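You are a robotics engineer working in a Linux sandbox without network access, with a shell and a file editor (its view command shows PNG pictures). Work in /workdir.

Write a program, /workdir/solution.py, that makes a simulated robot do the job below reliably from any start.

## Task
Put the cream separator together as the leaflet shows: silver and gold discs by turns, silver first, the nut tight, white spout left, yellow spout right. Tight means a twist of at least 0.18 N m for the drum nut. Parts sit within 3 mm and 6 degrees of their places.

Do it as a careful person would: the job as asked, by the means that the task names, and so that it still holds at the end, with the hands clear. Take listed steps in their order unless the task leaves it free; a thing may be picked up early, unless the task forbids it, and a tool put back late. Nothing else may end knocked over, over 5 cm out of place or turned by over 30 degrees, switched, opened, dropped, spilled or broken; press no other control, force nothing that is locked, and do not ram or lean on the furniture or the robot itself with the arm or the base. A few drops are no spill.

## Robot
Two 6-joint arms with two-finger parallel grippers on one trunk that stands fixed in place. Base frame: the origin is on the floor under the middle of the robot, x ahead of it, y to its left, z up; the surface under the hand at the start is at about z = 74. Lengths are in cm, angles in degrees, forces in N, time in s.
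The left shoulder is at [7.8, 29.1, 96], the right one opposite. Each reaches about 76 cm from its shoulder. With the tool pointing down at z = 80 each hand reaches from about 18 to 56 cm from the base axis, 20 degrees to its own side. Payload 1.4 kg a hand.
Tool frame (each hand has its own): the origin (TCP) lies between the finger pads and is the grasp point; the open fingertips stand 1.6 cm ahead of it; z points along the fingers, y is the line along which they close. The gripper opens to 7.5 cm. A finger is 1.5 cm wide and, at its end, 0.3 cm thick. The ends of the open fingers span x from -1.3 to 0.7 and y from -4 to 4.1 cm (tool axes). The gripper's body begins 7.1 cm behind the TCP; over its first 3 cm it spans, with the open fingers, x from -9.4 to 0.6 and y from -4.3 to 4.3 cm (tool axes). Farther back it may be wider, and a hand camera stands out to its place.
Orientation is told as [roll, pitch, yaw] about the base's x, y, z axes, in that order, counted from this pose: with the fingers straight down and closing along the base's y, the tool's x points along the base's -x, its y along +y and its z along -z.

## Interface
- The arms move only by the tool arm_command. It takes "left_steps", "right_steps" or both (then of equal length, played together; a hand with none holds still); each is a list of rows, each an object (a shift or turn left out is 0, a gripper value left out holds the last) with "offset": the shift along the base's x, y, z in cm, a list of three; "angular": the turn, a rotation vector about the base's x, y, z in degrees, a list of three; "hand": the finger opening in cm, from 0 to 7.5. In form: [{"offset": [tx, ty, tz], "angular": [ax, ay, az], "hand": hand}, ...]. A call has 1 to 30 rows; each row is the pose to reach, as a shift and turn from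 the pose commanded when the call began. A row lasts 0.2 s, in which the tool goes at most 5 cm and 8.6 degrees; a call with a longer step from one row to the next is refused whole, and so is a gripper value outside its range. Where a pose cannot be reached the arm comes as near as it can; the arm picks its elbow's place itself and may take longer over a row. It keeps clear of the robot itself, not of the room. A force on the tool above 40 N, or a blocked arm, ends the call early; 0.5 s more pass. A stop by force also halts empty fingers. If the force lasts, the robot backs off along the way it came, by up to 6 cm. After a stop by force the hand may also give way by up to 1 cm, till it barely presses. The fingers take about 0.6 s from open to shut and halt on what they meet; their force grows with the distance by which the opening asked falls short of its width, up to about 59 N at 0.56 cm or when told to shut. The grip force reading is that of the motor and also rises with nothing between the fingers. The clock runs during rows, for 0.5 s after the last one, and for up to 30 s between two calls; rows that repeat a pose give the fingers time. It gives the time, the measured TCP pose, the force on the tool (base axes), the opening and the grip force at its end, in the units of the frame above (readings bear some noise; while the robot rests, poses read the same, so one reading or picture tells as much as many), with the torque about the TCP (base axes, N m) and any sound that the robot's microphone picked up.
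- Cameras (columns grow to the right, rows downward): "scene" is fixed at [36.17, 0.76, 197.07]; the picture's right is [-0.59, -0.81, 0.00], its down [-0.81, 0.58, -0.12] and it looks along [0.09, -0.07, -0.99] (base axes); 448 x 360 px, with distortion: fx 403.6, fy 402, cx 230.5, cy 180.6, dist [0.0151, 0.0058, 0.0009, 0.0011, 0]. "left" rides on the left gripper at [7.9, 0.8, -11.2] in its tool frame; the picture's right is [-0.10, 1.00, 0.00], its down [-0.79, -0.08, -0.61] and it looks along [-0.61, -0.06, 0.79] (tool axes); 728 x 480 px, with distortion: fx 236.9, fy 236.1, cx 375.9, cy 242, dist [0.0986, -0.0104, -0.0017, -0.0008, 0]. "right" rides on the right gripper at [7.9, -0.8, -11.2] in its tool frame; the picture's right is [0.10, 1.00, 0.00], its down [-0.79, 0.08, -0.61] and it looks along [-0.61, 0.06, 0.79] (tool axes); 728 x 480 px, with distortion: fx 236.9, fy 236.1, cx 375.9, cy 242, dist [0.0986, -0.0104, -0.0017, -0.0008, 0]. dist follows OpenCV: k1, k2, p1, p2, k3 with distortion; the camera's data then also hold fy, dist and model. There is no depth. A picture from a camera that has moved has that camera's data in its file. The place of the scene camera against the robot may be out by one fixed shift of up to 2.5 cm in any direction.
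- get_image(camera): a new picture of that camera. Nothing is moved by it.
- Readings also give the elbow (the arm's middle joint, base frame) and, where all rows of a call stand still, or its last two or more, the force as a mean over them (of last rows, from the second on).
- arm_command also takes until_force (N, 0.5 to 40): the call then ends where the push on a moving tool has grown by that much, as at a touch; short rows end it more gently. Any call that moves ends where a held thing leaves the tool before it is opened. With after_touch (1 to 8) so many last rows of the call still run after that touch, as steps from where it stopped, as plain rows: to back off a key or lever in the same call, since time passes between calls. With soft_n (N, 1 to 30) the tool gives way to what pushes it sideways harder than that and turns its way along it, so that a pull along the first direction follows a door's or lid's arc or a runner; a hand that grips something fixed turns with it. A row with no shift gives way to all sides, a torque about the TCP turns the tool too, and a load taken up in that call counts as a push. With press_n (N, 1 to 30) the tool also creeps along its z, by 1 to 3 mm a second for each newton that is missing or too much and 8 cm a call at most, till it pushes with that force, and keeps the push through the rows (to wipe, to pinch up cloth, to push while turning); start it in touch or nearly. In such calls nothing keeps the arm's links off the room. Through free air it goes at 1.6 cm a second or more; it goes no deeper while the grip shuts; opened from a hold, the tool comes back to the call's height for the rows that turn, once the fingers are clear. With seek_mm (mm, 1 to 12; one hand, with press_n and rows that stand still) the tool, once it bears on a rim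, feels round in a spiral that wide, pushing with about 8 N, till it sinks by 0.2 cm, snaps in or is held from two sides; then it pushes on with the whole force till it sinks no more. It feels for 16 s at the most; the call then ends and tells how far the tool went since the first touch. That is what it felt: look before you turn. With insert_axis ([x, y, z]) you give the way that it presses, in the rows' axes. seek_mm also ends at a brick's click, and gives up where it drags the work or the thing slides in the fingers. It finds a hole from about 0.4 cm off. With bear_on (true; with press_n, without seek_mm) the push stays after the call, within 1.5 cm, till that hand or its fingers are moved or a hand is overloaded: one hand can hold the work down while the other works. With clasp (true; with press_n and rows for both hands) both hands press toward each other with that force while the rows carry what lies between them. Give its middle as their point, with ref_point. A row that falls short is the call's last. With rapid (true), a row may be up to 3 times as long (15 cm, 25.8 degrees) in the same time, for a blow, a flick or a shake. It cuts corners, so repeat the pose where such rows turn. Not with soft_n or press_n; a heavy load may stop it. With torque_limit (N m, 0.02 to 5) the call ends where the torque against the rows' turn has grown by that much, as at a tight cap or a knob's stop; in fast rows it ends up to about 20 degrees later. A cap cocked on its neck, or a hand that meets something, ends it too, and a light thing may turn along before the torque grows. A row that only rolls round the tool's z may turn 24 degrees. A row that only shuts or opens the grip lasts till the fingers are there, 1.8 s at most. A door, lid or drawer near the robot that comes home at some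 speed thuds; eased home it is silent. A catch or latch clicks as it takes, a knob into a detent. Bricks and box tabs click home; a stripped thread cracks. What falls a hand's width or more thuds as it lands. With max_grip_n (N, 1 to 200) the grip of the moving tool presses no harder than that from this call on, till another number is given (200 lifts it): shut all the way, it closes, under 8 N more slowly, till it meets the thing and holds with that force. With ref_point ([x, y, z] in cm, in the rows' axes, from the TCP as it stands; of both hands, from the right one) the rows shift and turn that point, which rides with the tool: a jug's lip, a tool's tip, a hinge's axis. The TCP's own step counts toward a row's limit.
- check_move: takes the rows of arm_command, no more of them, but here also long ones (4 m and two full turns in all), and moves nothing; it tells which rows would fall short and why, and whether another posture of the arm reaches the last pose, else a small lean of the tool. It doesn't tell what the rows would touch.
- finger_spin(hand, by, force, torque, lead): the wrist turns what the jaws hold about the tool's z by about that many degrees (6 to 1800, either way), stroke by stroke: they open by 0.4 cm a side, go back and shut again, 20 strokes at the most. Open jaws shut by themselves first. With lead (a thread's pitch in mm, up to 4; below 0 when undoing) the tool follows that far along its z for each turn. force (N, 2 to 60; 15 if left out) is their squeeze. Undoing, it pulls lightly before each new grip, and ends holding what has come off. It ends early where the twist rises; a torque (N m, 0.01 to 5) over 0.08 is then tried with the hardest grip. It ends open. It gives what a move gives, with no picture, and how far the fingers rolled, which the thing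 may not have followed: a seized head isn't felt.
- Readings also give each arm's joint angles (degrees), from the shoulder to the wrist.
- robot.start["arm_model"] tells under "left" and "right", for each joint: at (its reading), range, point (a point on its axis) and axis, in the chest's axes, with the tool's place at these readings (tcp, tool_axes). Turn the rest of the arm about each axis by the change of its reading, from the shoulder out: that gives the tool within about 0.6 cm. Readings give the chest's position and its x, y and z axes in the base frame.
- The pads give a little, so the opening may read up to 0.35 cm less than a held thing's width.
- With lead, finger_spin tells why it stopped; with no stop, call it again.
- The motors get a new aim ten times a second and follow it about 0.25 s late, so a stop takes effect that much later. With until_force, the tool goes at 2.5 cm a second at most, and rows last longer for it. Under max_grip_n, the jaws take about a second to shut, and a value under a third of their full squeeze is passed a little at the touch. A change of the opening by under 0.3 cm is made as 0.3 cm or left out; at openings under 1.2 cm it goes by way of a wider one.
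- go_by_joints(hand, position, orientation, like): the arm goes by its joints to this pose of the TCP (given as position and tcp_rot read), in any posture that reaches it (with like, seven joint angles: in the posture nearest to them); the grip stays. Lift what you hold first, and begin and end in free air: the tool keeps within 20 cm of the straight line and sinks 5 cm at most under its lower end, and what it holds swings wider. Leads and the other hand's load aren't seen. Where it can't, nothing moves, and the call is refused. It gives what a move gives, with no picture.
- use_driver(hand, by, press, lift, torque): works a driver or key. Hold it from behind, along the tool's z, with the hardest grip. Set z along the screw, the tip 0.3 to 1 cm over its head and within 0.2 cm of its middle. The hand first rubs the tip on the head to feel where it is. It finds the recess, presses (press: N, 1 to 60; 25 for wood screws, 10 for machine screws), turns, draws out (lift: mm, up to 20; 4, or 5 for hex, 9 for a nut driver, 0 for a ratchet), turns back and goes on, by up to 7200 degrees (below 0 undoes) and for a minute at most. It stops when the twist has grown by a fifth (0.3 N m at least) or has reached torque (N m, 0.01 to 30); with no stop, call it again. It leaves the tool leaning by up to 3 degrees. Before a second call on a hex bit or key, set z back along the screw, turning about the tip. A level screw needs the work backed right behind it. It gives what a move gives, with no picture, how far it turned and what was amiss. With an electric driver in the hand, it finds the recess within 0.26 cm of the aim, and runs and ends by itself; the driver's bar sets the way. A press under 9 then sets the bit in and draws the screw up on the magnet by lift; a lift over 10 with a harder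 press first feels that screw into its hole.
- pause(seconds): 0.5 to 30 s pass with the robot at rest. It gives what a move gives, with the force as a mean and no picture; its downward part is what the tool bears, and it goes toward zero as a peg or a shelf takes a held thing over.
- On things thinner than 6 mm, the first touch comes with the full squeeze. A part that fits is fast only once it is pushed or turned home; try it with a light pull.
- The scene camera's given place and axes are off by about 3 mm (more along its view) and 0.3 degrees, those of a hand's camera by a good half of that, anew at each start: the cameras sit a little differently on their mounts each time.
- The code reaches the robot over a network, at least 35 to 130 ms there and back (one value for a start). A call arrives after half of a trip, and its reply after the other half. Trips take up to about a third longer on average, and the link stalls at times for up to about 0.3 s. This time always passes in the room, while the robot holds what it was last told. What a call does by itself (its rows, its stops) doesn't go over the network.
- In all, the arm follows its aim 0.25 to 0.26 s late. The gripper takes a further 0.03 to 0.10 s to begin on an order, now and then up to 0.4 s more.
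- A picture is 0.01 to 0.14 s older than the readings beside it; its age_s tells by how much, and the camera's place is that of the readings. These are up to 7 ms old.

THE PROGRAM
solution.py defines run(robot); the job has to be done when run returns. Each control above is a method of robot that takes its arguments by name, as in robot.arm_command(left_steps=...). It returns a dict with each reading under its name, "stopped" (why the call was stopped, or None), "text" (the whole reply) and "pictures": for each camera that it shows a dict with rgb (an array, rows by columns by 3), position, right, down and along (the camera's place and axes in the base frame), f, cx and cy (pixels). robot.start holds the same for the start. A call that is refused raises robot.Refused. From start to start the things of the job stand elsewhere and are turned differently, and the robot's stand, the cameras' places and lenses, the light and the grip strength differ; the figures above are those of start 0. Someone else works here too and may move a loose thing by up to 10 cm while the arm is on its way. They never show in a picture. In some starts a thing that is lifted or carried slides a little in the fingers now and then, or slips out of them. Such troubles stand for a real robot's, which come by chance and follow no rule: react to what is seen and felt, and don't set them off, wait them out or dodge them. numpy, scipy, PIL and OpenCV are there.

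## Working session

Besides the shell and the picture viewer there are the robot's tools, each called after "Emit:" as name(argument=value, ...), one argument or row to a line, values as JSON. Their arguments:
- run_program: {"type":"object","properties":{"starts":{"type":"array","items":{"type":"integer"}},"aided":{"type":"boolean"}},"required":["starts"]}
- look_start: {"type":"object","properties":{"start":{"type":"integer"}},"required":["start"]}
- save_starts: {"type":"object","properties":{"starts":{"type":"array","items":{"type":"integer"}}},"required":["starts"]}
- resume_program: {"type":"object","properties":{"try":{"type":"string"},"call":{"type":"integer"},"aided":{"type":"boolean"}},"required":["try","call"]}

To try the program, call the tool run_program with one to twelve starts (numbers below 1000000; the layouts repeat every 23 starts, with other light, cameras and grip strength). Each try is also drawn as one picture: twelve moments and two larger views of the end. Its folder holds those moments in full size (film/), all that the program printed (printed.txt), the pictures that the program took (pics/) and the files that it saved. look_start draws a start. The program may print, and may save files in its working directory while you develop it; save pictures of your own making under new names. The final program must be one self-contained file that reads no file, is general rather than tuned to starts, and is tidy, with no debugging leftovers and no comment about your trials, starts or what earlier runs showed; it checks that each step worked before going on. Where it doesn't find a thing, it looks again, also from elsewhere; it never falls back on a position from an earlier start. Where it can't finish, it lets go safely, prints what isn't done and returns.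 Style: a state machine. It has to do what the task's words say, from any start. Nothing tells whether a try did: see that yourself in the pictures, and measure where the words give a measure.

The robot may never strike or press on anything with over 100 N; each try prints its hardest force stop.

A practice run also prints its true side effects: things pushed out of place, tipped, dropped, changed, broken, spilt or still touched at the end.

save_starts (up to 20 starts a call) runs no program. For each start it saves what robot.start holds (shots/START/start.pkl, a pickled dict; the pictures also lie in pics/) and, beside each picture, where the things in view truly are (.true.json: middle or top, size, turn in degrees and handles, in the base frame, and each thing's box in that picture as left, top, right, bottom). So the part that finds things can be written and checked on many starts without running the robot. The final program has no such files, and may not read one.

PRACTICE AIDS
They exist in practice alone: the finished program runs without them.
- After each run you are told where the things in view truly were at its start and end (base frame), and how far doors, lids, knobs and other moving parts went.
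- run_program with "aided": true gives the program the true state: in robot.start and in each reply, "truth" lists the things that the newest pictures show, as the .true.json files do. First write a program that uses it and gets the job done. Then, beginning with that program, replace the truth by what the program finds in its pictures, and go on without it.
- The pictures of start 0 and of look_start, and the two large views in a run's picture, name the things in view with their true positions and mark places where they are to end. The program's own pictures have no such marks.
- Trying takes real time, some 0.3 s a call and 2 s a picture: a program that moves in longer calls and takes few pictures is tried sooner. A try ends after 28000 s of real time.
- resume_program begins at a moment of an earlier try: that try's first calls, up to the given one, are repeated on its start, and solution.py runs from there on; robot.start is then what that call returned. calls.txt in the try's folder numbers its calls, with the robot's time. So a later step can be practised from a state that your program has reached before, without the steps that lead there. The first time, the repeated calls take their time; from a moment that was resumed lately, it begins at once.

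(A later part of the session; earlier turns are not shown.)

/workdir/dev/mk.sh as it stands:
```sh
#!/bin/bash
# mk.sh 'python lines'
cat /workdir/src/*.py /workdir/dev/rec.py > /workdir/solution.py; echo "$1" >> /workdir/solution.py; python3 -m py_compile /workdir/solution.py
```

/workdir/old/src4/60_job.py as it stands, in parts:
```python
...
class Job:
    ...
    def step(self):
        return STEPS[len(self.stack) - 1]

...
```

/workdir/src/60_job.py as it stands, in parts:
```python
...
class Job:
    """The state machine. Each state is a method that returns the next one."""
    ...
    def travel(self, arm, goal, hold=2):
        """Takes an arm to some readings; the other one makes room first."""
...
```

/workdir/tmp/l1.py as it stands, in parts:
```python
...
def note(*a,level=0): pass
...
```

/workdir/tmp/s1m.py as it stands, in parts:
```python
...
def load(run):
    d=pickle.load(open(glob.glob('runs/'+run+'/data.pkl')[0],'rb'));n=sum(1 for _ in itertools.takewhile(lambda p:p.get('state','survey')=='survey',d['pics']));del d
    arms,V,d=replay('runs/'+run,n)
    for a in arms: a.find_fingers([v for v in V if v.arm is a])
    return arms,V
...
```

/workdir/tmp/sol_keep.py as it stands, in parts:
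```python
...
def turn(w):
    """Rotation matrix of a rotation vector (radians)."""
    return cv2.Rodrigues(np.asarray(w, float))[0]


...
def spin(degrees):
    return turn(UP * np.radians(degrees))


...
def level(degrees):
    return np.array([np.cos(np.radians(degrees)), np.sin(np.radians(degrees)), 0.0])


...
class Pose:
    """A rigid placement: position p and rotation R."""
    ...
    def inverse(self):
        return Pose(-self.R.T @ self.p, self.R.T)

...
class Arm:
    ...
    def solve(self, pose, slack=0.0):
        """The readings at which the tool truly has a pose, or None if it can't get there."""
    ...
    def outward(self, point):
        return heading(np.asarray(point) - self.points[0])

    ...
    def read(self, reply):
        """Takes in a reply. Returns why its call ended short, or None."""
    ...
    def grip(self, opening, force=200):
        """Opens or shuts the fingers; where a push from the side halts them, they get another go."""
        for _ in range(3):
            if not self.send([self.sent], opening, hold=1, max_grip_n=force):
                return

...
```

```bash
cd /workdir; sed -n 401,770p src/60_job.py; ps aux | grep python | head
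```

```text
            miss = arm.pose.p - (thing.pose * grip).p
            note('  at grip', miss, stopped, level=1)
            if stopped or abs(miss @ arm.pose.R[:, 1]) < 0.15 and np.linalg.norm(miss) < 0.3:
                break
        if stopped or np.linalg.norm(miss) > 0.5:
            raise Trouble(f"the fingers didn't get round the {thing.kind}")
        if thing.lies_flat:
            arm.glide(arm.pose.shifted(-1.2 * UP), 0.2, until_force=5)

    def pick(self):
        """Takes the part and lifts it."""
        arm, thing, grip = self.plan
        note('pick', thing.kind, arm.hand, thing.pose.p, 'tilt', angle_between(-UP, grip.axis), '' if self.step.bases else 'ASIDE', level=1)
        pinch = thing.pinch
        thing.failures.append((thing.pose * grip).R)
        self.reach_for(arm, thing, grip)
        hold = arm.pose.inverse() * thing.pose
        arm.grip(0, pinch.force)
        note('  width', arm.opening, level=1)
        if arm.squeeze < 4 or not max(pinch.width - 0.45, 0.1) < arm.opening < pinch.width + (0.9 if pinch.offset else 0.25):
            raise Trouble(f"the fingers shut to {arm.opening:.1f} cm on the {thing.kind}")
        self.loose.remove(thing)
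        arm.load, arm.hold, self.misses = thing, hold.shifted([0, grip.inverse().p[1] - hold.p[1], 0]), 0
        self.lift(arm)
        self.sight_load(arm.look())
        return self.carry

    def lift(self, arm):
        """Raises the part straight up, clear of the pegs or of the stack."""
        place = self.stand.pose.inverse()(self.footing(arm))
        clear = STEPS[len(self.stack) - 1].entry + HOVER if np.hypot(*place[:2]) < 4 else LIFT + max(REST[arm.load.kind], TRAY) - TABLE
        if place[2] < clear:
            arm.move(arm.pose.shifted((clear - place[2]) * UP), 0.7)
            arm.move(arm.pose.shifted(0.3 * UP), hold=2)

    @staticmethod
    def footing(arm):
        """The point under the middle of the part in the hand that is level with its lowest point."""
        pose = arm.pose * arm.hold
        return pose.p - arm.load.shape.laid(pose.R).p

    def tool_for(self, height):
        """The tool's pose that holds the part on the axis at some height."""
        return self.axis * Pose(self.trim + UP * height, spin(self.turn)) * self.step.posture * self.arm.hold.inverse()

    def carry(self):
        """Brings the part over its place."""
        arm, step = self.arm, self.step
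        if step.bases:
            self.axis = self.stand.pose
        setting = plan_setting(arm, step, arm.hold, self.axis, self.bodies())
        if not setting:
            raise Trouble(f"the {step.kind} can't be set down as it is held")
        self.turn, self.trim = setting[1], np.zeros(3)
        self.travel(arm, arm.solve(self.tool_for(step.entry + HOVER), 2.5))
        arm.take_up()
        return self.line_up

    def sight(self, reach=0.0):
        """The pose of the part in the hand from the stack's axis, by one picture."""
        view = self.arm.look()
        self.sight_load(view)
        hiders = [self.arm.load.body]
        axis = self.sight_stack(view, self.step.bases, hiders, reach) or self.sight_stack(view, self.step.bases, hiders, 3.0)
        if not axis:
            raise self.lose(self.stand, "isn't where it was")
        self.axis = axis
        return axis.inverse() * self.arm.load.pose

    def aim(self, height, reach=0.0):
        """Corrects the hand until the part is seen on the stack's axis."""
        for attempt in range(4):
            seen = self.sight(0.0 if attempt else reach)
            note('  lined', seen.p - UP * height, 'lean', angle_between(UP, seen.axis), level=1)
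            self.arm.settle(self.tool_for(height), point=self.arm.hold.p)
            if np.hypot(*seen.p[:2]) < 0.3 and angle_between(UP, seen.axis) < 2.5:
                return

    def line_up(self):
        """Lines the part up over the stack; after misses, a little to one side."""
        if self.misses > 4:
            raise Trouble(f"the {self.step.kind} doesn't go onto its seat")
        self.trim = 0.08 * max(self.misses, 2) * (self.misses > (0 if self.step.twist else 1)) * level(140 * self.misses)
        if self.step.bases:
            self.aim(self.step.entry + HOVER, 0.7)
        else:
            self.sight_load(self.arm.look())
            self.arm.settle(self.tool_for(self.step.entry + HOVER), point=self.arm.hold.p)
        return self.start_thread if self.step.twist else self.lower

    def descend(self, height, end, stride):
        """Lowers the part between two heights till it bears on something. Returns the height that it got to."""
        arm, reached = self.arm, height
        for height in np.linspace(height, end, int(np.ceil((height - end) / stride)) + 1)[1:]:
            arm.move(self.tool_for(height), 0.5)
            reached = (self.axis.inverse() * arm.pose * arm.hold * self.step.posture.inverse()).p[2]
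            note('  low %.2f' % height, (self.axis.inverse() * arm.pose)(arm.hold.p), arm.force, level=1)
            if arm.force[2] > 6 - WEIGHTS.get(self.step.kind, 0) / 2 or reached - height > 0.8:
                break
        return reached

    def lower(self):
        """Lowers the part onto its seat, and makes sure that it hasn't caught on the way."""
        step = self.step
        height, near = step.entry + HOVER, step.seat + (step.drop or 1.5)
        if step.drop or step.bases and height > near + 2:
            height = self.descend(height, near, 1.2)
            if height > near + 0.6:
                return self.missed
            if step.drop:
                return self.let_go
            self.aim(near)
        reached = self.descend(height, step.seat + (SLACK if step.play else -0.7), 0.45)
        note('  felt %.2f' % (reached - step.seat), level=1)
        return self.centre if step.bases else self.let_go if reached < 0.9 else self.missed

    def centre(self):
        """Looks whether the part is down; one with play is first brought to the middle of its seat."""
        arm, step = self.arm, self.step
        for tries_left in reversed(range(4 if step.play else 1)):
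            seen = self.sight()
            high, lean = proud(arm.load.shape, seen, step.seat), angle_between(UP, seen.axis)
            note('lowered', step.kind, seen.p - UP * step.seat, 'proud %.2f lean %.1f' % (high, lean), arm.force, level=1)
            if not tries_left or high > 1 or high < 0.35 and np.hypot(*seen.p[:2]) < 0.12 and lean < 1.5:
                break
            if tries_left < 3:
                self.trim -= 0.7 * seen.p * [1, 1, 0]
            arm.move(self.tool_for(step.seat + SLACK), 0.5, hold=1)
        return self.let_go if high < 0.45 and lean < 3 + 3 * (not step.play) else self.missed

    def missed(self):
        """Raises a part that has caught on a rim, to try again."""
        note('MISSED', self.step.kind, self.misses)
        self.misses += 1
        self.lift(self.arm)
        return self.line_up

    def start_thread(self):
        """Feels the nut onto the spindle and gives it its first twist."""
        arm, step = self.arm, self.step
        arm.move(self.tool_for(step.entry + 0.2), 0.5)
        sunk = arm.seek()
        felt = (self.axis.inverse() * arm.pose)(arm.hold.p)
        note('  seek', sunk, felt, level=1)
        if not (0.3 < sunk < 0.9 and felt[2] < step.seat + 0.35 or felt[2] < step.seat + 0.05):
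            return self.missed
        self.turn -= step.twist
        self.trim = felt * [1, 1, 0]
        arm.move(self.tool_for(felt[2] - 0.1), 1.0)
        return self.let_go

    def let_go(self):
        """Opens the fingers and draws the hand back."""
        arm, thing, step = self.arm, self.arm.load, self.step
        arm.follow([arm.q])
        thing.pose = (self.stand.pose if step.bases else self.axis) * Pose(UP * step.seat, spin(self.turn)) * step.posture
        arm.load = None
        (self.stack if step.bases else self.loose).append(thing)
        arm.grip(min(PINCHES[thing.kind].width + 1.2, 7.5))
        self.withdraw(arm)
        return self.check if step.bases else self.check_aside

    def check_aside(self):
        """Measures a part that was put aside; it may have rolled or settled."""
        thing = self.loose[-1]
        thing.failures = []
        if not self.measure(self.arm, thing, spread(0.5, 0.3, 3, 3), 1.0):
            raise self.lose(thing, "isn't where it was put")
        return self.choose

    def check(self):
        """Looks whether the part sits where it belongs, from up to three places; if it doesn't, it is taken again."""
        arm, thing, step = self.arm, self.stack[-1], self.step
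        good, bad = [], []
        for swing in (None, -30, 30):
            with suppress(NoWay):
                fit, seen = self.sight_top(arm.look() if swing is None else self.view_of(arm, thing, swing=swing), step)
                off = 0 if step.turn is None else wrap(seen.yaw - step.turn, thing.shape.period)
                note('placed', thing.kind, seen.p - UP * step.seat, 'lean %.1f off %.1f m %.2f w %.0f' % (angle_between(UP, seen.axis), off, fit.match, fit.weight), level=1)
                upright = np.hypot(*seen.axis[:2]) * max(thing.shape.height, 5) < 0.42
                sits = upright and proud(thing.shape, seen, step.seat) < 0.4 and np.hypot(*seen.p[:2]) < 0.45
                if fit.match > 0.45 and not (step.turn and swing is None and fit.doubt[5, 5] > np.radians(1.0) ** 2):
                    (good if sits and abs(off) < (3 if step.turn else 12) else bad).append(seen)
            if len(good) >= step.looks:
                break
        if len(good) >= step.looks or good and not bad:
            shift = np.mean([seen.p for seen in good], 0) * [0.8, 0.8, 0] * step.play
            thing.pose = self.stand.pose * Pose(shift + UP * step.seat, spin(good[-1].yaw))
            return self.choose
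        if not bad:
            raise self.lose(thing, "doesn't show on the stack")
        thing.pose = self.stand.pose * bad[-1]
        self.loose.append(self.stack.pop())
        raise Trouble(f"the {thing.kind} doesn't sit right")

    # ---- states: screwing the nut down

    def nut_tool(self, azimuth, over=0.0):
        """The tool's pose for a grip on the nut."""
        arm, tilt, _ = self.plan
        return self.axis * Pose(UP * (self.nut_height + over)) * grip_pose(PINCHES["nut"], azimuth, tilt, 1)

    @property
    def nut_height(self):
        return self.stack[-1].pose.p[2] - self.stand.pose.p[2]

    def sight_nut(self, reach=0.0):
        """Measures where the spindle is, and how far down the nut is on it."""
        view, nut = self.arm.look(), self.stack[-1]
        self.axis = self.sight_stack(view, ("hood",), reach=reach)
        if not self.axis:
            raise self.lose(self.stand, "isn't where it was")
        guess = self.axis * self.stand.pose.inverse() * nut.pose
        fit = Fit(view, [(nut.shape, Pose())], guess, spread(0.04, 0.3, 0.5), [t.body for t in self.stack[:-1]])
        if fit.match > 0.45:
            nut.pose = self.stand.pose * Pose(UP * max(self.axis.inverse()(fit.pose.p)[2], NUT_SEAT))
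        note('  nut', self.axis.inverse()(fit.pose.p), fit.match, level=1)

    def reach_nut(self):
        """Brings the open fingers of the hand that can turn it best round the nut."""
        self.axis = self.stand.pose
        self.plan = plan_turning(self.arms, self.axis, self.bodies(self.stack[-1]))
        if not self.plan:
            raise Trouble("no hand can turn the nut")
        arm, tilt, azimuths = self.plan
        note('turning', arm.hand, tilt, azimuths[0], azimuths[-1], level=1)
        self.travel(arm, arm.solve(self.nut_tool(azimuths[0], 2.5), 2.5))
        arm.take_up()
        arm.grip(PINCHES["nut"].opening)
        self.sight_nut(0.8)
        arm.settle(self.nut_tool(azimuths[0], 1.6))
        return self.run_down

    def sweep(self, azimuths):
        """Turns the hand about the spindle."""
        tools = [self.nut_tool(azimuth) for azimuth in azimuths]
        stopped = self.arm.follow([q for a, b in zip([self.arm.pose] + tools, tools) for q in self.arm.line(b, a)[-1:]], 4.0, hold=1)
        if stopped:
            raise Trouble(f"the hand was stopped at the nut: {stopped}")

    def grip_nut(self, force):
        arm, _, azimuths = self.plan
        self.sight_nut()
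        arm.settle(self.nut_tool(azimuths[0]))
        arm.grip(0, force)
        if abs(arm.opening - PINCHES["nut"].width + 0.05) > 0.3:
            raise Trouble(f"the fingers shut to {arm.opening:.1f} cm on the nut")

    def loose_nut(self):
        """Lets the nut go, and takes the hand back for the next stroke."""
        arm, _, azimuths = self.plan
        arm.follow([arm.q])
        arm.grip(PINCHES["nut"].opening)
        self.sweep([a for a in azimuths[::-1] if wrap(a - (self.axis.inverse() * arm.pose).yaw + 180) > 0] or azimuths[:1])

    def run_down(self):
        """One stroke with a light grip, which slides on the nut once it bears on the hood."""
        arm, _, azimuths = self.plan
        if len(self.twists) * (azimuths[0] - azimuths[-1]) > 12 * 360:
            raise self.lose(self.stack[-1], "doesn't run down its thread")
        self.grip_nut(22)
        self.sweep(azimuths[1:])
        twist = arm.torque[2]
        note('  stroke', len(self.twists), 'T %.2f h %.2f' % (twist, self.nut_height), arm.force, arm.opening, level=1)
        bears = len(self.twists) > 1 and twist > np.median(self.twists) + 0.12
        self.twists.append(twist)
        self.loose_nut()
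        return self.tighten if bears or self.nut_height < NUT_SEAT + 0.03 else self.run_down

    def tighten(self):
        """One stroke in small steps with the hardest grip, till the twist is well over what is asked."""
        arm, _, azimuths = self.plan
        self.grip_nut(200)
        azimuth, twist = azimuths[0], 0.0
        while azimuth > azimuths[-1] and twist < NUT_TORQUE:
            azimuth -= 2 if twist > 0.1 else 5
            self.sweep([azimuth])
            twist = arm.torque[2] - np.median(self.twists)
            note('  tighten', azimuth, twist, arm.force, arm.opening, level=1)
        self.loose_nut()
        if twist < NUT_TORQUE:
            return self.run_down
        self.sight_nut()
        if self.nut_height > NUT_SEAT + 0.3:
            raise Trouble("the nut is stiff before it is down")
        note('tight', len(self.twists), 'strokes, free %.2f, twist %.2f, h %.2f' % (np.median(self.twists), twist, self.nut_height))
        self.tight = True
        self.withdraw(arm)
        return self.choose

    # ---- states: troubles and the end

    def recover(self):
        """After a trouble: sees to what the hand still holds, or else opens it and gets it clear."""
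        arm, count = self.arm, self.troubles[len(self.stack)]
        if arm and arm.holds():
            if count < 3 and self.step.bases and self.misses < 5 and not self.lost:
                return self.try_again
            return self.put_aside if count < PATIENCE + 2 else self.set_down
        if arm and arm.load:
            arm.load.pose = arm.pose * arm.hold
            self.lost.append(arm.load)
            arm.load = None
        if arm:
            arm.follow([arm.q])
            arm.grip(min(arm.opening + 1.5, 7.5))
            if gap(arm.balls(arm.q), self.bodies()) < 2.5:
                self.withdraw(arm)
        return self.choose

    def try_again(self):
        """Raises the part in the hand well clear, and looks how it is held before it is brought anew."""
        arm = self.arm
        self.lift(arm)
        with suppress(NoWay):
            arm.move(arm.pose.shifted(3 * UP), hold=2)
        self.sight_load(arm.look())
        return self.carry

    def put_aside(self):
        """Takes the part in the hand back to where it was found, or to a free place, to be gripped anew."""
        arm, thing = self.arm, self.arm.load
        self.lift(arm)
        self.step = aside(thing.kind)
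        for self.axis in self.places_for(thing):
            if plan_setting(arm, self.step, arm.hold, self.axis, self.bodies()):
                self.misses = 0
                return self.carry
        return self.set_down

    def places_for(self, thing):
        """Where the part in the hand may be put down, the best first."""
        free = thing.home and not any(t.overlaps(thing.shape, thing.home) for t in self.things())
        return [thing.home] * bool(free) + self.free_spots(thing)

    def set_down(self):
        """Takes the part over a free place at the lean at which it is held, lowers it till it touches, and lets it go."""
        arm, thing = self.arm, self.arm.load
        for spot, swing in itertools.product(self.places_for(thing), (0, -30, 30, -60, 60)):
            tool = arm.pose.turned(spin(arm.outward(spot.p) - arm.outward(arm.pose.p) + swing), arm.pose.p)
            tool = spot * thing.shape.laid(tool.R @ arm.hold.R) * arm.hold.inverse()
            if ease(arm, [tool, tool.shifted((LIFT + 1) * UP)], arm.opening, []):
                with suppress(NoWay):
                    self.travel(arm, arm.solve(tool.shifted((LIFT + 1) * UP)))
                    break
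        arm.glide(arm.pose.shifted((TABLE - 0.5 - self.footing(arm)[2]) * UP), 0.5, until_force=7)
        thing.pose, arm.load = arm.pose * arm.hold, None
        self.lost.append(thing)
        return self.recover

    def finish(self):
        """Takes the hands clear."""
        if self.arm:
            self.park(self.arm)
        return self.report

    def report(self):
        """Says what isn't done."""
        left = [step.kind for step in STEPS[max(len(self.stack) - 1, 0):]] + ["tightening the nut"] * (not self.tight)
        print("Not done: " + ", ".join(left) if left else "The cream separator is put together.")
        return None


def run(robot):
    Job(robot).run()
agent    12735  0.0  0.0   7696  3256 ?        S    16:54   0:00 timeout 570 python3 tmp/l2.py 126 153
agent    12853  0.0  0.0   4320  2624 ?        S    16:57   0:00 grep python
```

```bash
cd /workdir; cp -r src old/src12; ls runs | tail -20; ls runs/048_start18*/ | grep ck_5; dev/mk.sh "RESUME=('048_start18',568)
STOP=lambda job: len(job.stack)>=13 and job.state.__name__=='choose'"; grep -n "" runs/048_start18/log.txt | sed -n '/^[0-9]*:5[3-7]/p' | head -50
```

```text
044_start12
045_start12
046_start23
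046_start28
046_start35
046_start47
046_start48
046_start52
047_start17
047_start31
047_start33
047_start34
047_start53
047_start59
048_start18
048_start19
048_start22
048_start40
048_start44
048_start56
ck_508.pkl
ck_51.pkl
ck_511.pkl
ck_513.pkl
ck_518.pkl
ck_521.pkl
ck_522.pkl
ck_533.pkl
ck_535.pkl
ck_538.pkl
ck_549.pkl
ck_550.pkl
ck_553.pkl
ck_554.pkl
ck_565.pkl
ck_566.pkl
ck_568.pkl
5:55   seen stand [-0.02  0.05  0.04] m 0.77 lean 0.4
6:57   seen stand [-0.11  0.06 -0.05] m 0.76 lean 0.7
427:530   width 2.44
428:533   held m 0.83 w 78 shown 0.64
429:533   in hand [ 0.22  0.02 -0.08] [ 0.45  0.74 -0.7 ] o 2.44
430:533 STATE carry 11 pic 119
431:535 STATE line_up 11 pic 119
432:536   held m 0.82 w 78 shown 0.62
433:536   in hand [ 0.04  0.   -0.05] [-0.12  0.34  0.05] o 2.44
434:536   stack [ 0.01 -0.02 -0.1 ] lean 0.5 m 0.69 w 264 [0.03 0.04 0.04]
435:536   lined [-0.14 -0.03  0.04] lean 0.50
436:538 STATE lower 11 pic 120
437:539   low 19.41 [-0.1   0.19 19.35] [ 0.5 -2.5  0.5]
438:540   low 18.32 [-0.08  0.09 18.34] [ 1.2 -0.8  0.5]
439:541   low 17.24 [-0.05  0.03 17.24] [ 1.3 -1.6 -0.4]
440:542   low 16.15 [-0.01  0.05 16.32] [ 0.6 -0.3  0.8]
441:543   held m 0.82 w 69 shown 0.56
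442:543   in hand [-0.01 -0.   -0.01] [ 0.05 -0.32 -0.01] o 2.44
443:543   stack [-0.05 -0.09 -0.05] lean 0.6 m 0.72 w 301 [0.02 0.03 0.03]
444:543   lined [-0.07  0.02  0.14] lean 0.08
445:545   low 15.92 [-0.04  0.01 15.84] [-2.3  1.6 -0.6]
446:546   low 15.53 [-0.11  0.02 15.54] [ 0.6 -0.6  0. ]
447:547   low 15.13 [-0.08  0.12 14.94] [ 0.  -1.7  0.6]
448:548   low 14.74 [-0.    0.01 14.66] [-2.3  3.   0.4]
449:549   low 14.34 [-0.01  0.01 14.62] [-0.3  0.1  7.6]
450:549   felt -0.03
451:549 STATE centre 11 pic 121
452:550   held m 0.76 w 65 shown 0.53
453:550   in hand [ 0.01 -0.   -0.04] [-0.03 -0.32  0.  ] o 2.44
454:550   stack [-0.16 -0.04 -0.14] lean 0.6 m 0.70 w 334 [0.02 0.02 0.03]
455:550 lowered neck [ 0.01 -0.01  0.09] proud 0.12 lean 0.6 [-0.3  0.1  7.6]
456:550 STATE let_go 11 pic 122
457:553 STATE check 12 pic 122
458:554   stack [-0.17 -0.24 -0.01] lean 0.5 m 0.71 w 312 [0.02 0.03 0.04]
459:554 placed neck [-0.01  0.04  0.11] lean 1.2 off 0.0 m 0.73 w 86
460:554 STATE choose 12 pic 123
461:554 STATE pick 12 pic 123
462:554 pick hood left [52.3  20.73 74.72] tilt 20.00 
463:558   seen hood [-0.24 -0.07  0.02] m 0.74 lean 0.2
464:560   seen hood [-0.01 -0.03 -0.  ] m 0.75 lean 0.4
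465:561   at grip [-0.09  0.09 -0.  ] None
466:562   width 6.51
467:565   held m 0.71 w 156 shown 0.76
468:565   in hand [0.02 0.05 0.02] [-0.33  0.   -0.12] o 6.51
469:565 STATE carry 12 pic 126
470:566 STATE recover 12 pic 126
471:568 STATE choose 12 pic 126
472:568 STATE search 12 pic 126
```

Emit:
resume_program(
  try="048_start18",
  call=568,
  aided=true,
)

```text
start 18: the program ran to its end; ended at 1085 s after 115 calls; force stops 0; side effects: none; picture: runs/049_start18/film.png
truly, at the start (base frame, cm): cream separator stand middle [53.0, -3.7, 79.9], turned -11.0 degrees; drum foot middle [31.3, 20.1, 79.6], turned -23.0 degrees; silver cone disc middle [48.8, 39.9, 76.9], turned -106.0 degrees; gold cone disc middle [42.7, 50.6, 76.9], turned -106.0 degrees; silver cone disc middle [59.8, 16.8, 76.9], turned -106.0 degrees; gold cone disc middle [57.1, 37.5, 76.9], turned -106.0 degrees; silver cone disc middle [59.5, 45.9, 76.9], turned -106.0 degrees; gold cone disc middle [46.4, 31.5, 76.9], turned -106.0 degrees; silver cone disc middle [62.2, 25.5, 76.9], turned -106.0 degrees; gold cone disc middle [51.1, 48.3, 76.9], turned -106.0 degrees; silver cone disc middle [54.8, 29.2, 76.9], turned -106.0 degrees; blue neck disc middle [36.7, 28.6, 76.2], turned -21.0 degrees; drum hood middle [52.3, 20.7, 78.4], turned 81.0 degrees; white milk spout middle [33.5, -44.2, 77.6], turned -90.0 degrees; yellow cream spout middle [45.5, -27.3, 77.1], turned -90.0 degrees; float chamber middle [62.7, -26.2, 76.8], turned -92.0 degrees
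truly, at the end (base frame, cm): cream separator stand middle [38.2, -6.4, 79.9], turned -89.0 degrees; drum foot middle [35.2, -6.4, 88.8], turned -89.0 degrees; drum hood middle [35.2, -6.5, 88.6], turned -8.0 degrees; white milk spout middle [33.5, -44.2, 77.6], turned -90.0 degrees; yellow cream spout middle [45.5, -27.3, 77.1], turned -90.0 degrees; float chamber middle [62.7, -26.2, 76.8], turned -92.0 degrees; red float middle [29.8, -21.6, 76.1], turned -105.0 degrees; milk tank middle [53.1, -49.5, 79.0], turned 124.0 degrees; milk stopper middle [34.0, -30.0, 80.2], turned -90.0 degrees; drum nut middle [35.9, 42.2, 75.5], turned -69.0 degrees; spout drying board middle [47.0, -36.0, 75.6], turned -90.0 degrees
refound hood [59.18  5.98 77.09] [-0.39 -0.92  0.02] from [49.47  8.58 86.62]
calls 115 pics 25 cpu 52
```

```bash
cd /workdir; cat runs/049_start18/log.txt | head -90; cat tmp/l2b.txt
```

```text
577 refound hood [59.18  5.98 77.09] [-0.39 -0.92  0.02] from [49.47  8.58 86.62]
581 STATE choose 12 pic 6
581 STATE pick 12 pic 6
581 pick hood right [58.93  6.14 77.14] tilt 59.23 ASIDE
586   seen hood [ 0.08 -0.11  0.32] m 0.76 lean 90.2
588   seen hood [-0.08  0.03 -0.1 ] m 0.77 lean 90.3
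589   at grip [-0.03 -0.11  0.03] None
590   width 6.59
593   held m 0.79 w 177 shown 0.88
593   in hand [-0.04  0.02  0.02] [-0.08  0.09  0.08] o 6.59
593 STATE carry 12 pic 9
595 STATE line_up 12 pic 9
596   held m 0.78 w 177 shown 0.88
596   in hand [ 0.    0.01 -0.  ] [-0.04  0.02 -0.05] o 6.59
598 STATE lower 12 pic 10
599   low 3.17 [2.04 2.93 6.49] [-0.3 -1.4 -0.4]
600   low 2.74 [2.01 2.88 6.11] [ 0.7  0.6 -0.7]
601   low 2.31 [2.05 3.   5.76] [-1.   0.2 -1.9]
602   low 1.88 [2.   2.89 5.32] [ 0.2 -0.6 -0.2]
603   low 1.45 [2.   2.75 4.81] [ 0.   0.3 -0.3]
604   low 1.02 [2.09 2.96 4.44] [-0.7 -1.9 -1.5]
605   low 0.59 [2.03 2.88 4.03] [-1.1  0.6 -0.6]
606   low 0.16 [2.12 2.96 3.75] [-1.7 -2.5  1.1]
607   low -0.27 [2.18 3.07 3.64] [-1.9 -2.2  7.2]
607   felt 0.32
607 STATE let_go 12 pic 10
610 STATE check_aside 12 pic 10
614 STATE choose 12 pic 12
614 STATE pick 12 pic 12
614 pick hood left [32.73 23.92 78.7 ] tilt 55.10 ASIDE
621   seen hood [ 0.58 -0.26 -0.24] m 0.74 lean 89.8
623   seen hood [-0.04  0.1  -0.02] m 0.72 lean 89.7
624   at grip [-0.07  0.05 -0.17] None
625   width 6.62
628   held m 0.79 w 115 shown 0.77
628   in hand [-0.    0.05  0.01] [-0.17  0.35  0.08] o 6.62
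628 STATE carry 12 pic 15
631 STATE line_up 12 pic 15
632   held m 0.77 w 116 shown 0.78
632   in hand [-0.01 -0.    0.01] [-0.15 -0.14  0.33] o 6.62
633 STATE lower 12 pic 16
634   low 3.17 [-0.21 -0.04  3.  ] [-0.3  0.7  0.1]
635   low 2.74 [-0.14 -0.07  2.65] [-0.2  0.5  0.1]
636   low 2.31 [-0.15 -0.05  2.27] [-0.2 -0.6 -1.7]
637   low 1.88 [-0.23 -0.    1.73] [-0.9 -0.2  0. ]
638   low 1.45 [-0.18  0.07  1.36] [-1.7 -0.8 -0.4]
639   low 1.02 [-0.19  0.21  0.85] [ 0.4 -0.5 -0.5]
640   low 0.59 [-0.12  0.14  0.47] [ 0.9 -0.3  0.1]
641   low 0.16 [ 0.07 -0.09  0.3 ] [-0.7  1.3  4.1]
642   low -0.27 [ 0.3  -0.47  0.26] [-3.6  2.4  8.4]
642   felt 0.26
642 STATE let_go 12 pic 16
645 STATE check_aside 12 pic 16
649 STATE choose 12 pic 18
649 STATE pick 12 pic 18
649 pick hood left [31.02 19.84 74.85] tilt 20.00 
653   seen hood [0.55 0.23 0.02] m 0.72 lean 10.3
655   seen hood [-0.01 -0.06  0.06] m 0.74 lean 10.6
656   at grip [-0.07 -0.02  0.01] None
657   width 6.51
660   held m 0.78 w 158 shown 0.76
660   in hand [ 0.12  0.05 -0.09] [-0.02  0.28 -0.26] o 6.51
660 STATE carry 12 pic 21
662 STATE line_up 12 pic 21
663   held m 0.78 w 158 shown 0.76
663   in hand [ 0.03  0.01 -0.03] [-0.07  0.03 -0.02] o 6.51
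663   stack [-0.15 -0.11 -0.05] lean 0.5 m 0.70 w 294 [0.03 0.04 0.05]
663   lined [0.   0.17 0.06] lean 0.66
664 STATE lower 12 pic 22
665   low 19.36 [-0.03  0.02 19.41] [ 2.2 -1.8 -0.4]
666   low 18.21 [-0.05  0.05 18.23] [ 1.9 -3.5 -0.3]
667   low 17.07 [-0.11  0.18 16.99] [ 1.4 -1.8 -1.3]
668   low 15.93 [-0.08 -0.03 16.13] [ 0.3  0.4 -0.4]
669   low 14.79 [ 0.03  0.14 14.85] [ 0.5 -0.6 -1. ]
670   low 13.64 [-0.05  0.1  13.74] [-0.7  0.4 -1.5]
671   low 12.50 [ 0.01  0.07 12.54] [-0.4  0.8 -0.8]
672   held m 0.76 w 157 shown 0.75
672   in hand [ 0.03  0.01 -0.01] [-0.07  0.29 -0.03] o 6.51
672   stack [-0.08  0.02 -0.11] lean 0.6 m 0.71 w 329 [0.02 0.02 0.03]
672   lined [-0.06 -0.02  0.09] lean 0.47
674   low 12.10 [-0.12  0.17 11.99] [-0.3 -1.3 -0.1]
675   low 11.65 [-0.1   0.05 11.67] [-0.4  1.2 -0.9]
676   low 11.20 [-0.05  0.14 11.31] [ 0.6  0.  -1.2]
677   low 10.75 [-0.05  0.09 11.  ] [0.5 0.1 3.9]
678   low 10.30 [-0.07  0.07 10.9 ] [-0.5  0.7 14.2]
678   felt -0.10
678 STATE centre 12 pic 23
679   held m 0.72 w 139 shown 0.67
679   in hand [ 0.14  0.   -0.06] [ 0.01  1.31 -0.09] o 6.51
679   stack [-0.1  -0.06 -0.22] lean 0.6 m 0.70 w 314 [0.01 0.02 0.03]
[49.47  8.58 86.62]
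standing [] 13.653592824935913
lying [(array([57.7 ,  2.72, 77.27]), array([-0.38, -0.92,  0.  ]), np.float64(0.6201603958427175))] 319.43460178375244
```

View /workdir/runs/049_start18/film.png

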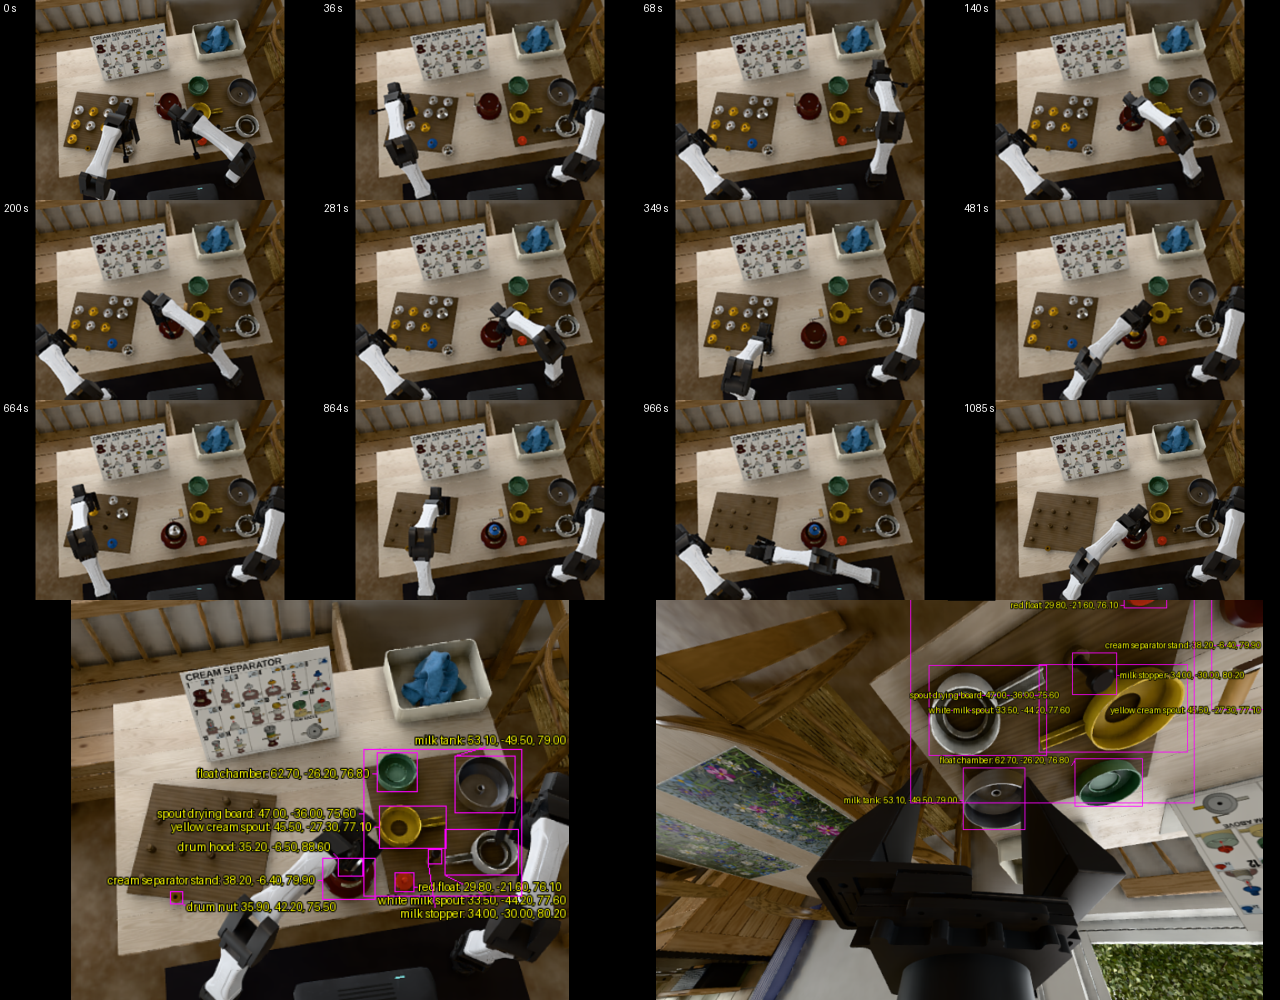

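```bash
cd /workdir; for r in 048_start19 048_start44 048_start40; do echo $r; grep -E "STATE carry (1|19|20) |pick (plug|foot)|stand at" runs/$r/log.txt; done; python3 - <<'E'
import re
print(open('/workdir/runs/048_start19/log.txt').read()[-1800:])
E
```

```text
048_start19
177 stand at [33.85 -4.22 74.06] 0.72 goal [34.  -5.5] strokes 5
177 pick foot left [31.29 17.62 74.86] tilt 15.00 
189 STATE carry 1 pic 47
933 pick plug right [ 33.88 -30.29  74.93] tilt 35.00 
944 STATE carry 19 pic 193
048_start44
186 stand at [36.98 -8.34 74.26] 0.83 goal [37. -9.] strokes 5
186 pick foot left [34.16 19.17 74.87] tilt 20.00 
198 STATE carry 1 pic 47
868 pick plug right [ 39.35 -35.78  74.87] tilt 35.00 
888 pick plug right [ 39.49 -35.89  74.78] tilt 35.00 
900 STATE carry 19 pic 186
048_start40
178 stand at [35.39 -7.11 74.08] 0.99 goal [34.  -7.5] strokes 5
178 pick foot left [34.18 15.56 74.82] tilt 15.00 
190 STATE carry 1 pic 47
849 pick plug right [ 32.99 -34.38  74.86] tilt 35.00 
860 STATE carry 19 pic 176
2.1]
928   low 23.22 [-0.04  0.03 23.45] [ 0.7  0.9 -1.1]
928   felt 0.35
928 STATE centre 18 pic 188
929   held m 0.73 w 302 shown 0.67
929   in hand [-0.01 -0.    0.  ] [ 0.03 -0.03  0.  ] o 0.32
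929   stack [-0.18 -0.01  0.11] lean 0.4 m 0.69 w 192 [0.05 0.05 0.07]
929 lowered bowl [0.01 0.03 0.32] proud 0.34 lean 0.3 [ 0.7  0.9 -1.1]
929 STATE let_go 18 pic 189
932 STATE check 19 pic 189
933   stack [-0.07 -0.    0.06] lean 0.3 m 0.62 w 123 [0.06 0.07 0.11]
933 placed bowl [-0.04 -0.01  0.08] lean 0.6 off 0.0 m 0.76 w 414
933 STATE choose 19 pic 190
933 STATE pick 19 pic 190
933 pick plug right [ 33.88 -30.29  74.93] tilt 35.00 
937   seen plug [ 1.65 -0.13  0.2 ] m 0.48 lean 1.7
939   seen plug [-0.36 -0.09  0.26] m 0.44 lean 2.4
940   at grip [-0.06 -0.05 -0.05] None
941   width 2.24
944   held m 0.69 w 112 shown 0.77
944   in hand [ 1.25 -0.04 -0.83] [-0.44  8.73 -1.56] o 2.24
944 STATE carry 19 pic 193
947 STATE line_up 19 pic 193
948   held m 0.67 w 114 shown 0.78
948   in hand [-0.02  0.01  0.11] [-0.04 -0.36  0.06] o 2.24
948   stack [-0.17 -0.04  0.07] lean 0.5 m 0.72 w 335 [0.06 0.07 0.02]
948   lined [ 0.07  0.28 -0.19] lean 0.77
949 STATE lower 19 pic 194
950   low 27.65 [-0.27 -0.1  27.5 ] [0.7 0.6 0.9]
951   low 26.50 [-0.19 -0.02 26.43] [0.7 1.5 0.6]
952   low 25.35 [-0.16 -0.13 25.28] [0.8 0.8 0.7]
953   low 24.20 [ 0.13  0.09 24.53] [-0.2  0.6  3.1]
953 STATE let_go 19 pic 194
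956 STATE check 20 pic 194
957   stack [-0.27  0.23  0.12] lean 0.5 m 0.74 w 393 [0.06 0.05 0.02]
957 placed plug [0.04 0.04 0.02] lean 0.3 off 0.0 m 0.70 w 83
959   stack [-0.19  0.09  0.04] lean 0.5 m 0.71 w 373 [0.07 0.05 0.02]
959 placed plug [ 0.06  0.02 -0.03] lean 0.6 off 0.0 m 0.70 w 91
959 STATE choose 20 pic 196
959 STATE finish 20 pic 196
960 STATE report 20 pic 196
```

```bash
cd /workdir; cat > dev/drop.py <<'E'
DROPS=[]
def _dropper(job):
    _carry=Job.carry
    def carry(self):
        arm=self.arm
        if DROPS and arm.load.kind==DROPS[0][0] and self.step.bases:
            kind,xyz,lean=DROPS.pop(0)
            cur=arm.pose*arm.hold
            tool=Pose(xyz,spin(arm.outward(xyz)-arm.outward(cur.p))@turn(np.radians(lean[0])*level(lean[1]))@cur.R)*arm.hold.inverse()
            self.travel(arm,arm.solve(tool,2.5))
            arm.grip(min(arm.opening+2,7.5));arm.grip(0,30)
            note('DROPPED',kind,xyz)
        return _carry(self)
    Job.carry=carry
HOOK=_dropper
E
dev/mk.sh "$(cat dev/drop.py)
RESUME=('048_start19',933)
DROPS=[('plug',(43,-27,84),(0,0))]"
```

```text
(no output)
```

Emit:
resume_program(
  try="048_start19",
  call=933,
  aided=true,
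)

```text
start 19: the program ran to its end; ended at 2446 s after 392 calls; force stops 0; side effects: none; picture: runs/050_start19/film.png
truly, at the start (base frame, cm): cream separator stand middle [55.4, 0.6, 79.9], turned -80.0 degrees; drum foot middle [31.3, 17.6, 79.6], turned -99.0 degrees; silver cone disc middle [41.1, 36.9, 76.9], turned -90.0 degrees; gold cone disc middle [32.5, 45.6, 76.9], turned -90.0 degrees; silver cone disc middle [57.9, 17.6, 76.9], turned -90.0 degrees; gold cone disc middle [49.8, 36.9, 76.9], turned -90.0 degrees; silver cone disc middle [49.9, 45.6, 76.9], turned -90.0 degrees; gold cone disc middle [41.1, 28.2, 76.9], turned -90.0 degrees; silver cone disc middle [57.9, 26.6, 76.9], turned -90.0 degrees; gold cone disc middle [41.2, 45.6, 76.9], turned -90.0 degrees; silver cone disc middle [49.8, 28.2, 76.9], turned -90.0 degrees; blue neck disc middle [28.3, 27.9, 76.2], turned 120.0 degrees; drum hood middle [49.1, 16.0, 78.4], turned 83.0 degrees; white milk spout middle [33.5, -44.2, 77.6], turned -90.0 degrees; yellow cream spout middle [50.8, -20.6, 77.1], turned 91.0 degrees; float chamber middle [66.1, -28.4, 76.8], turned 21.0 degrees
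truly, at the end (base frame, cm): cream separator stand middle [37.1, -4.3, 79.9], turned -89.0 degrees; white milk spout middle [33.9, -0.6, 87.8], turned -89.0 degrees; yellow cream spout middle [34.1, -8.2, 92.2], turned -89.0 degrees; milk tank middle [34.0, -4.4, 101.3], turned -155.0 degrees; milk stopper middle [81.3, -15.7, 75.0], turned 79.0 degrees; disc drying board middle [44.9, 31.1, 76.1], turned -90.0 degrees; spout drying board middle [47.0, -36.0, 75.6], turned -90.0 degrees
DROPPED plug (43, -27, 84)
line_up: the plug doesn't show in the hand
refound plug [ 42.37 -28.18  75.23] [0.31 0.95 0.08] from [ 34.12  -4.26 102.72]
carry: the right arm was stopped on its way: stopped in row 27 (right hand): the held thing left the tool; the commanded pose is now the measured one
search: the plug wasn't found
search: the plug wasn't found
search: the plug wasn't found
search: the plug wasn't found
search: the plug wasn't found
search: the plug wasn't found
Not done: plug
calls 392 pics 167 cpu 743
```

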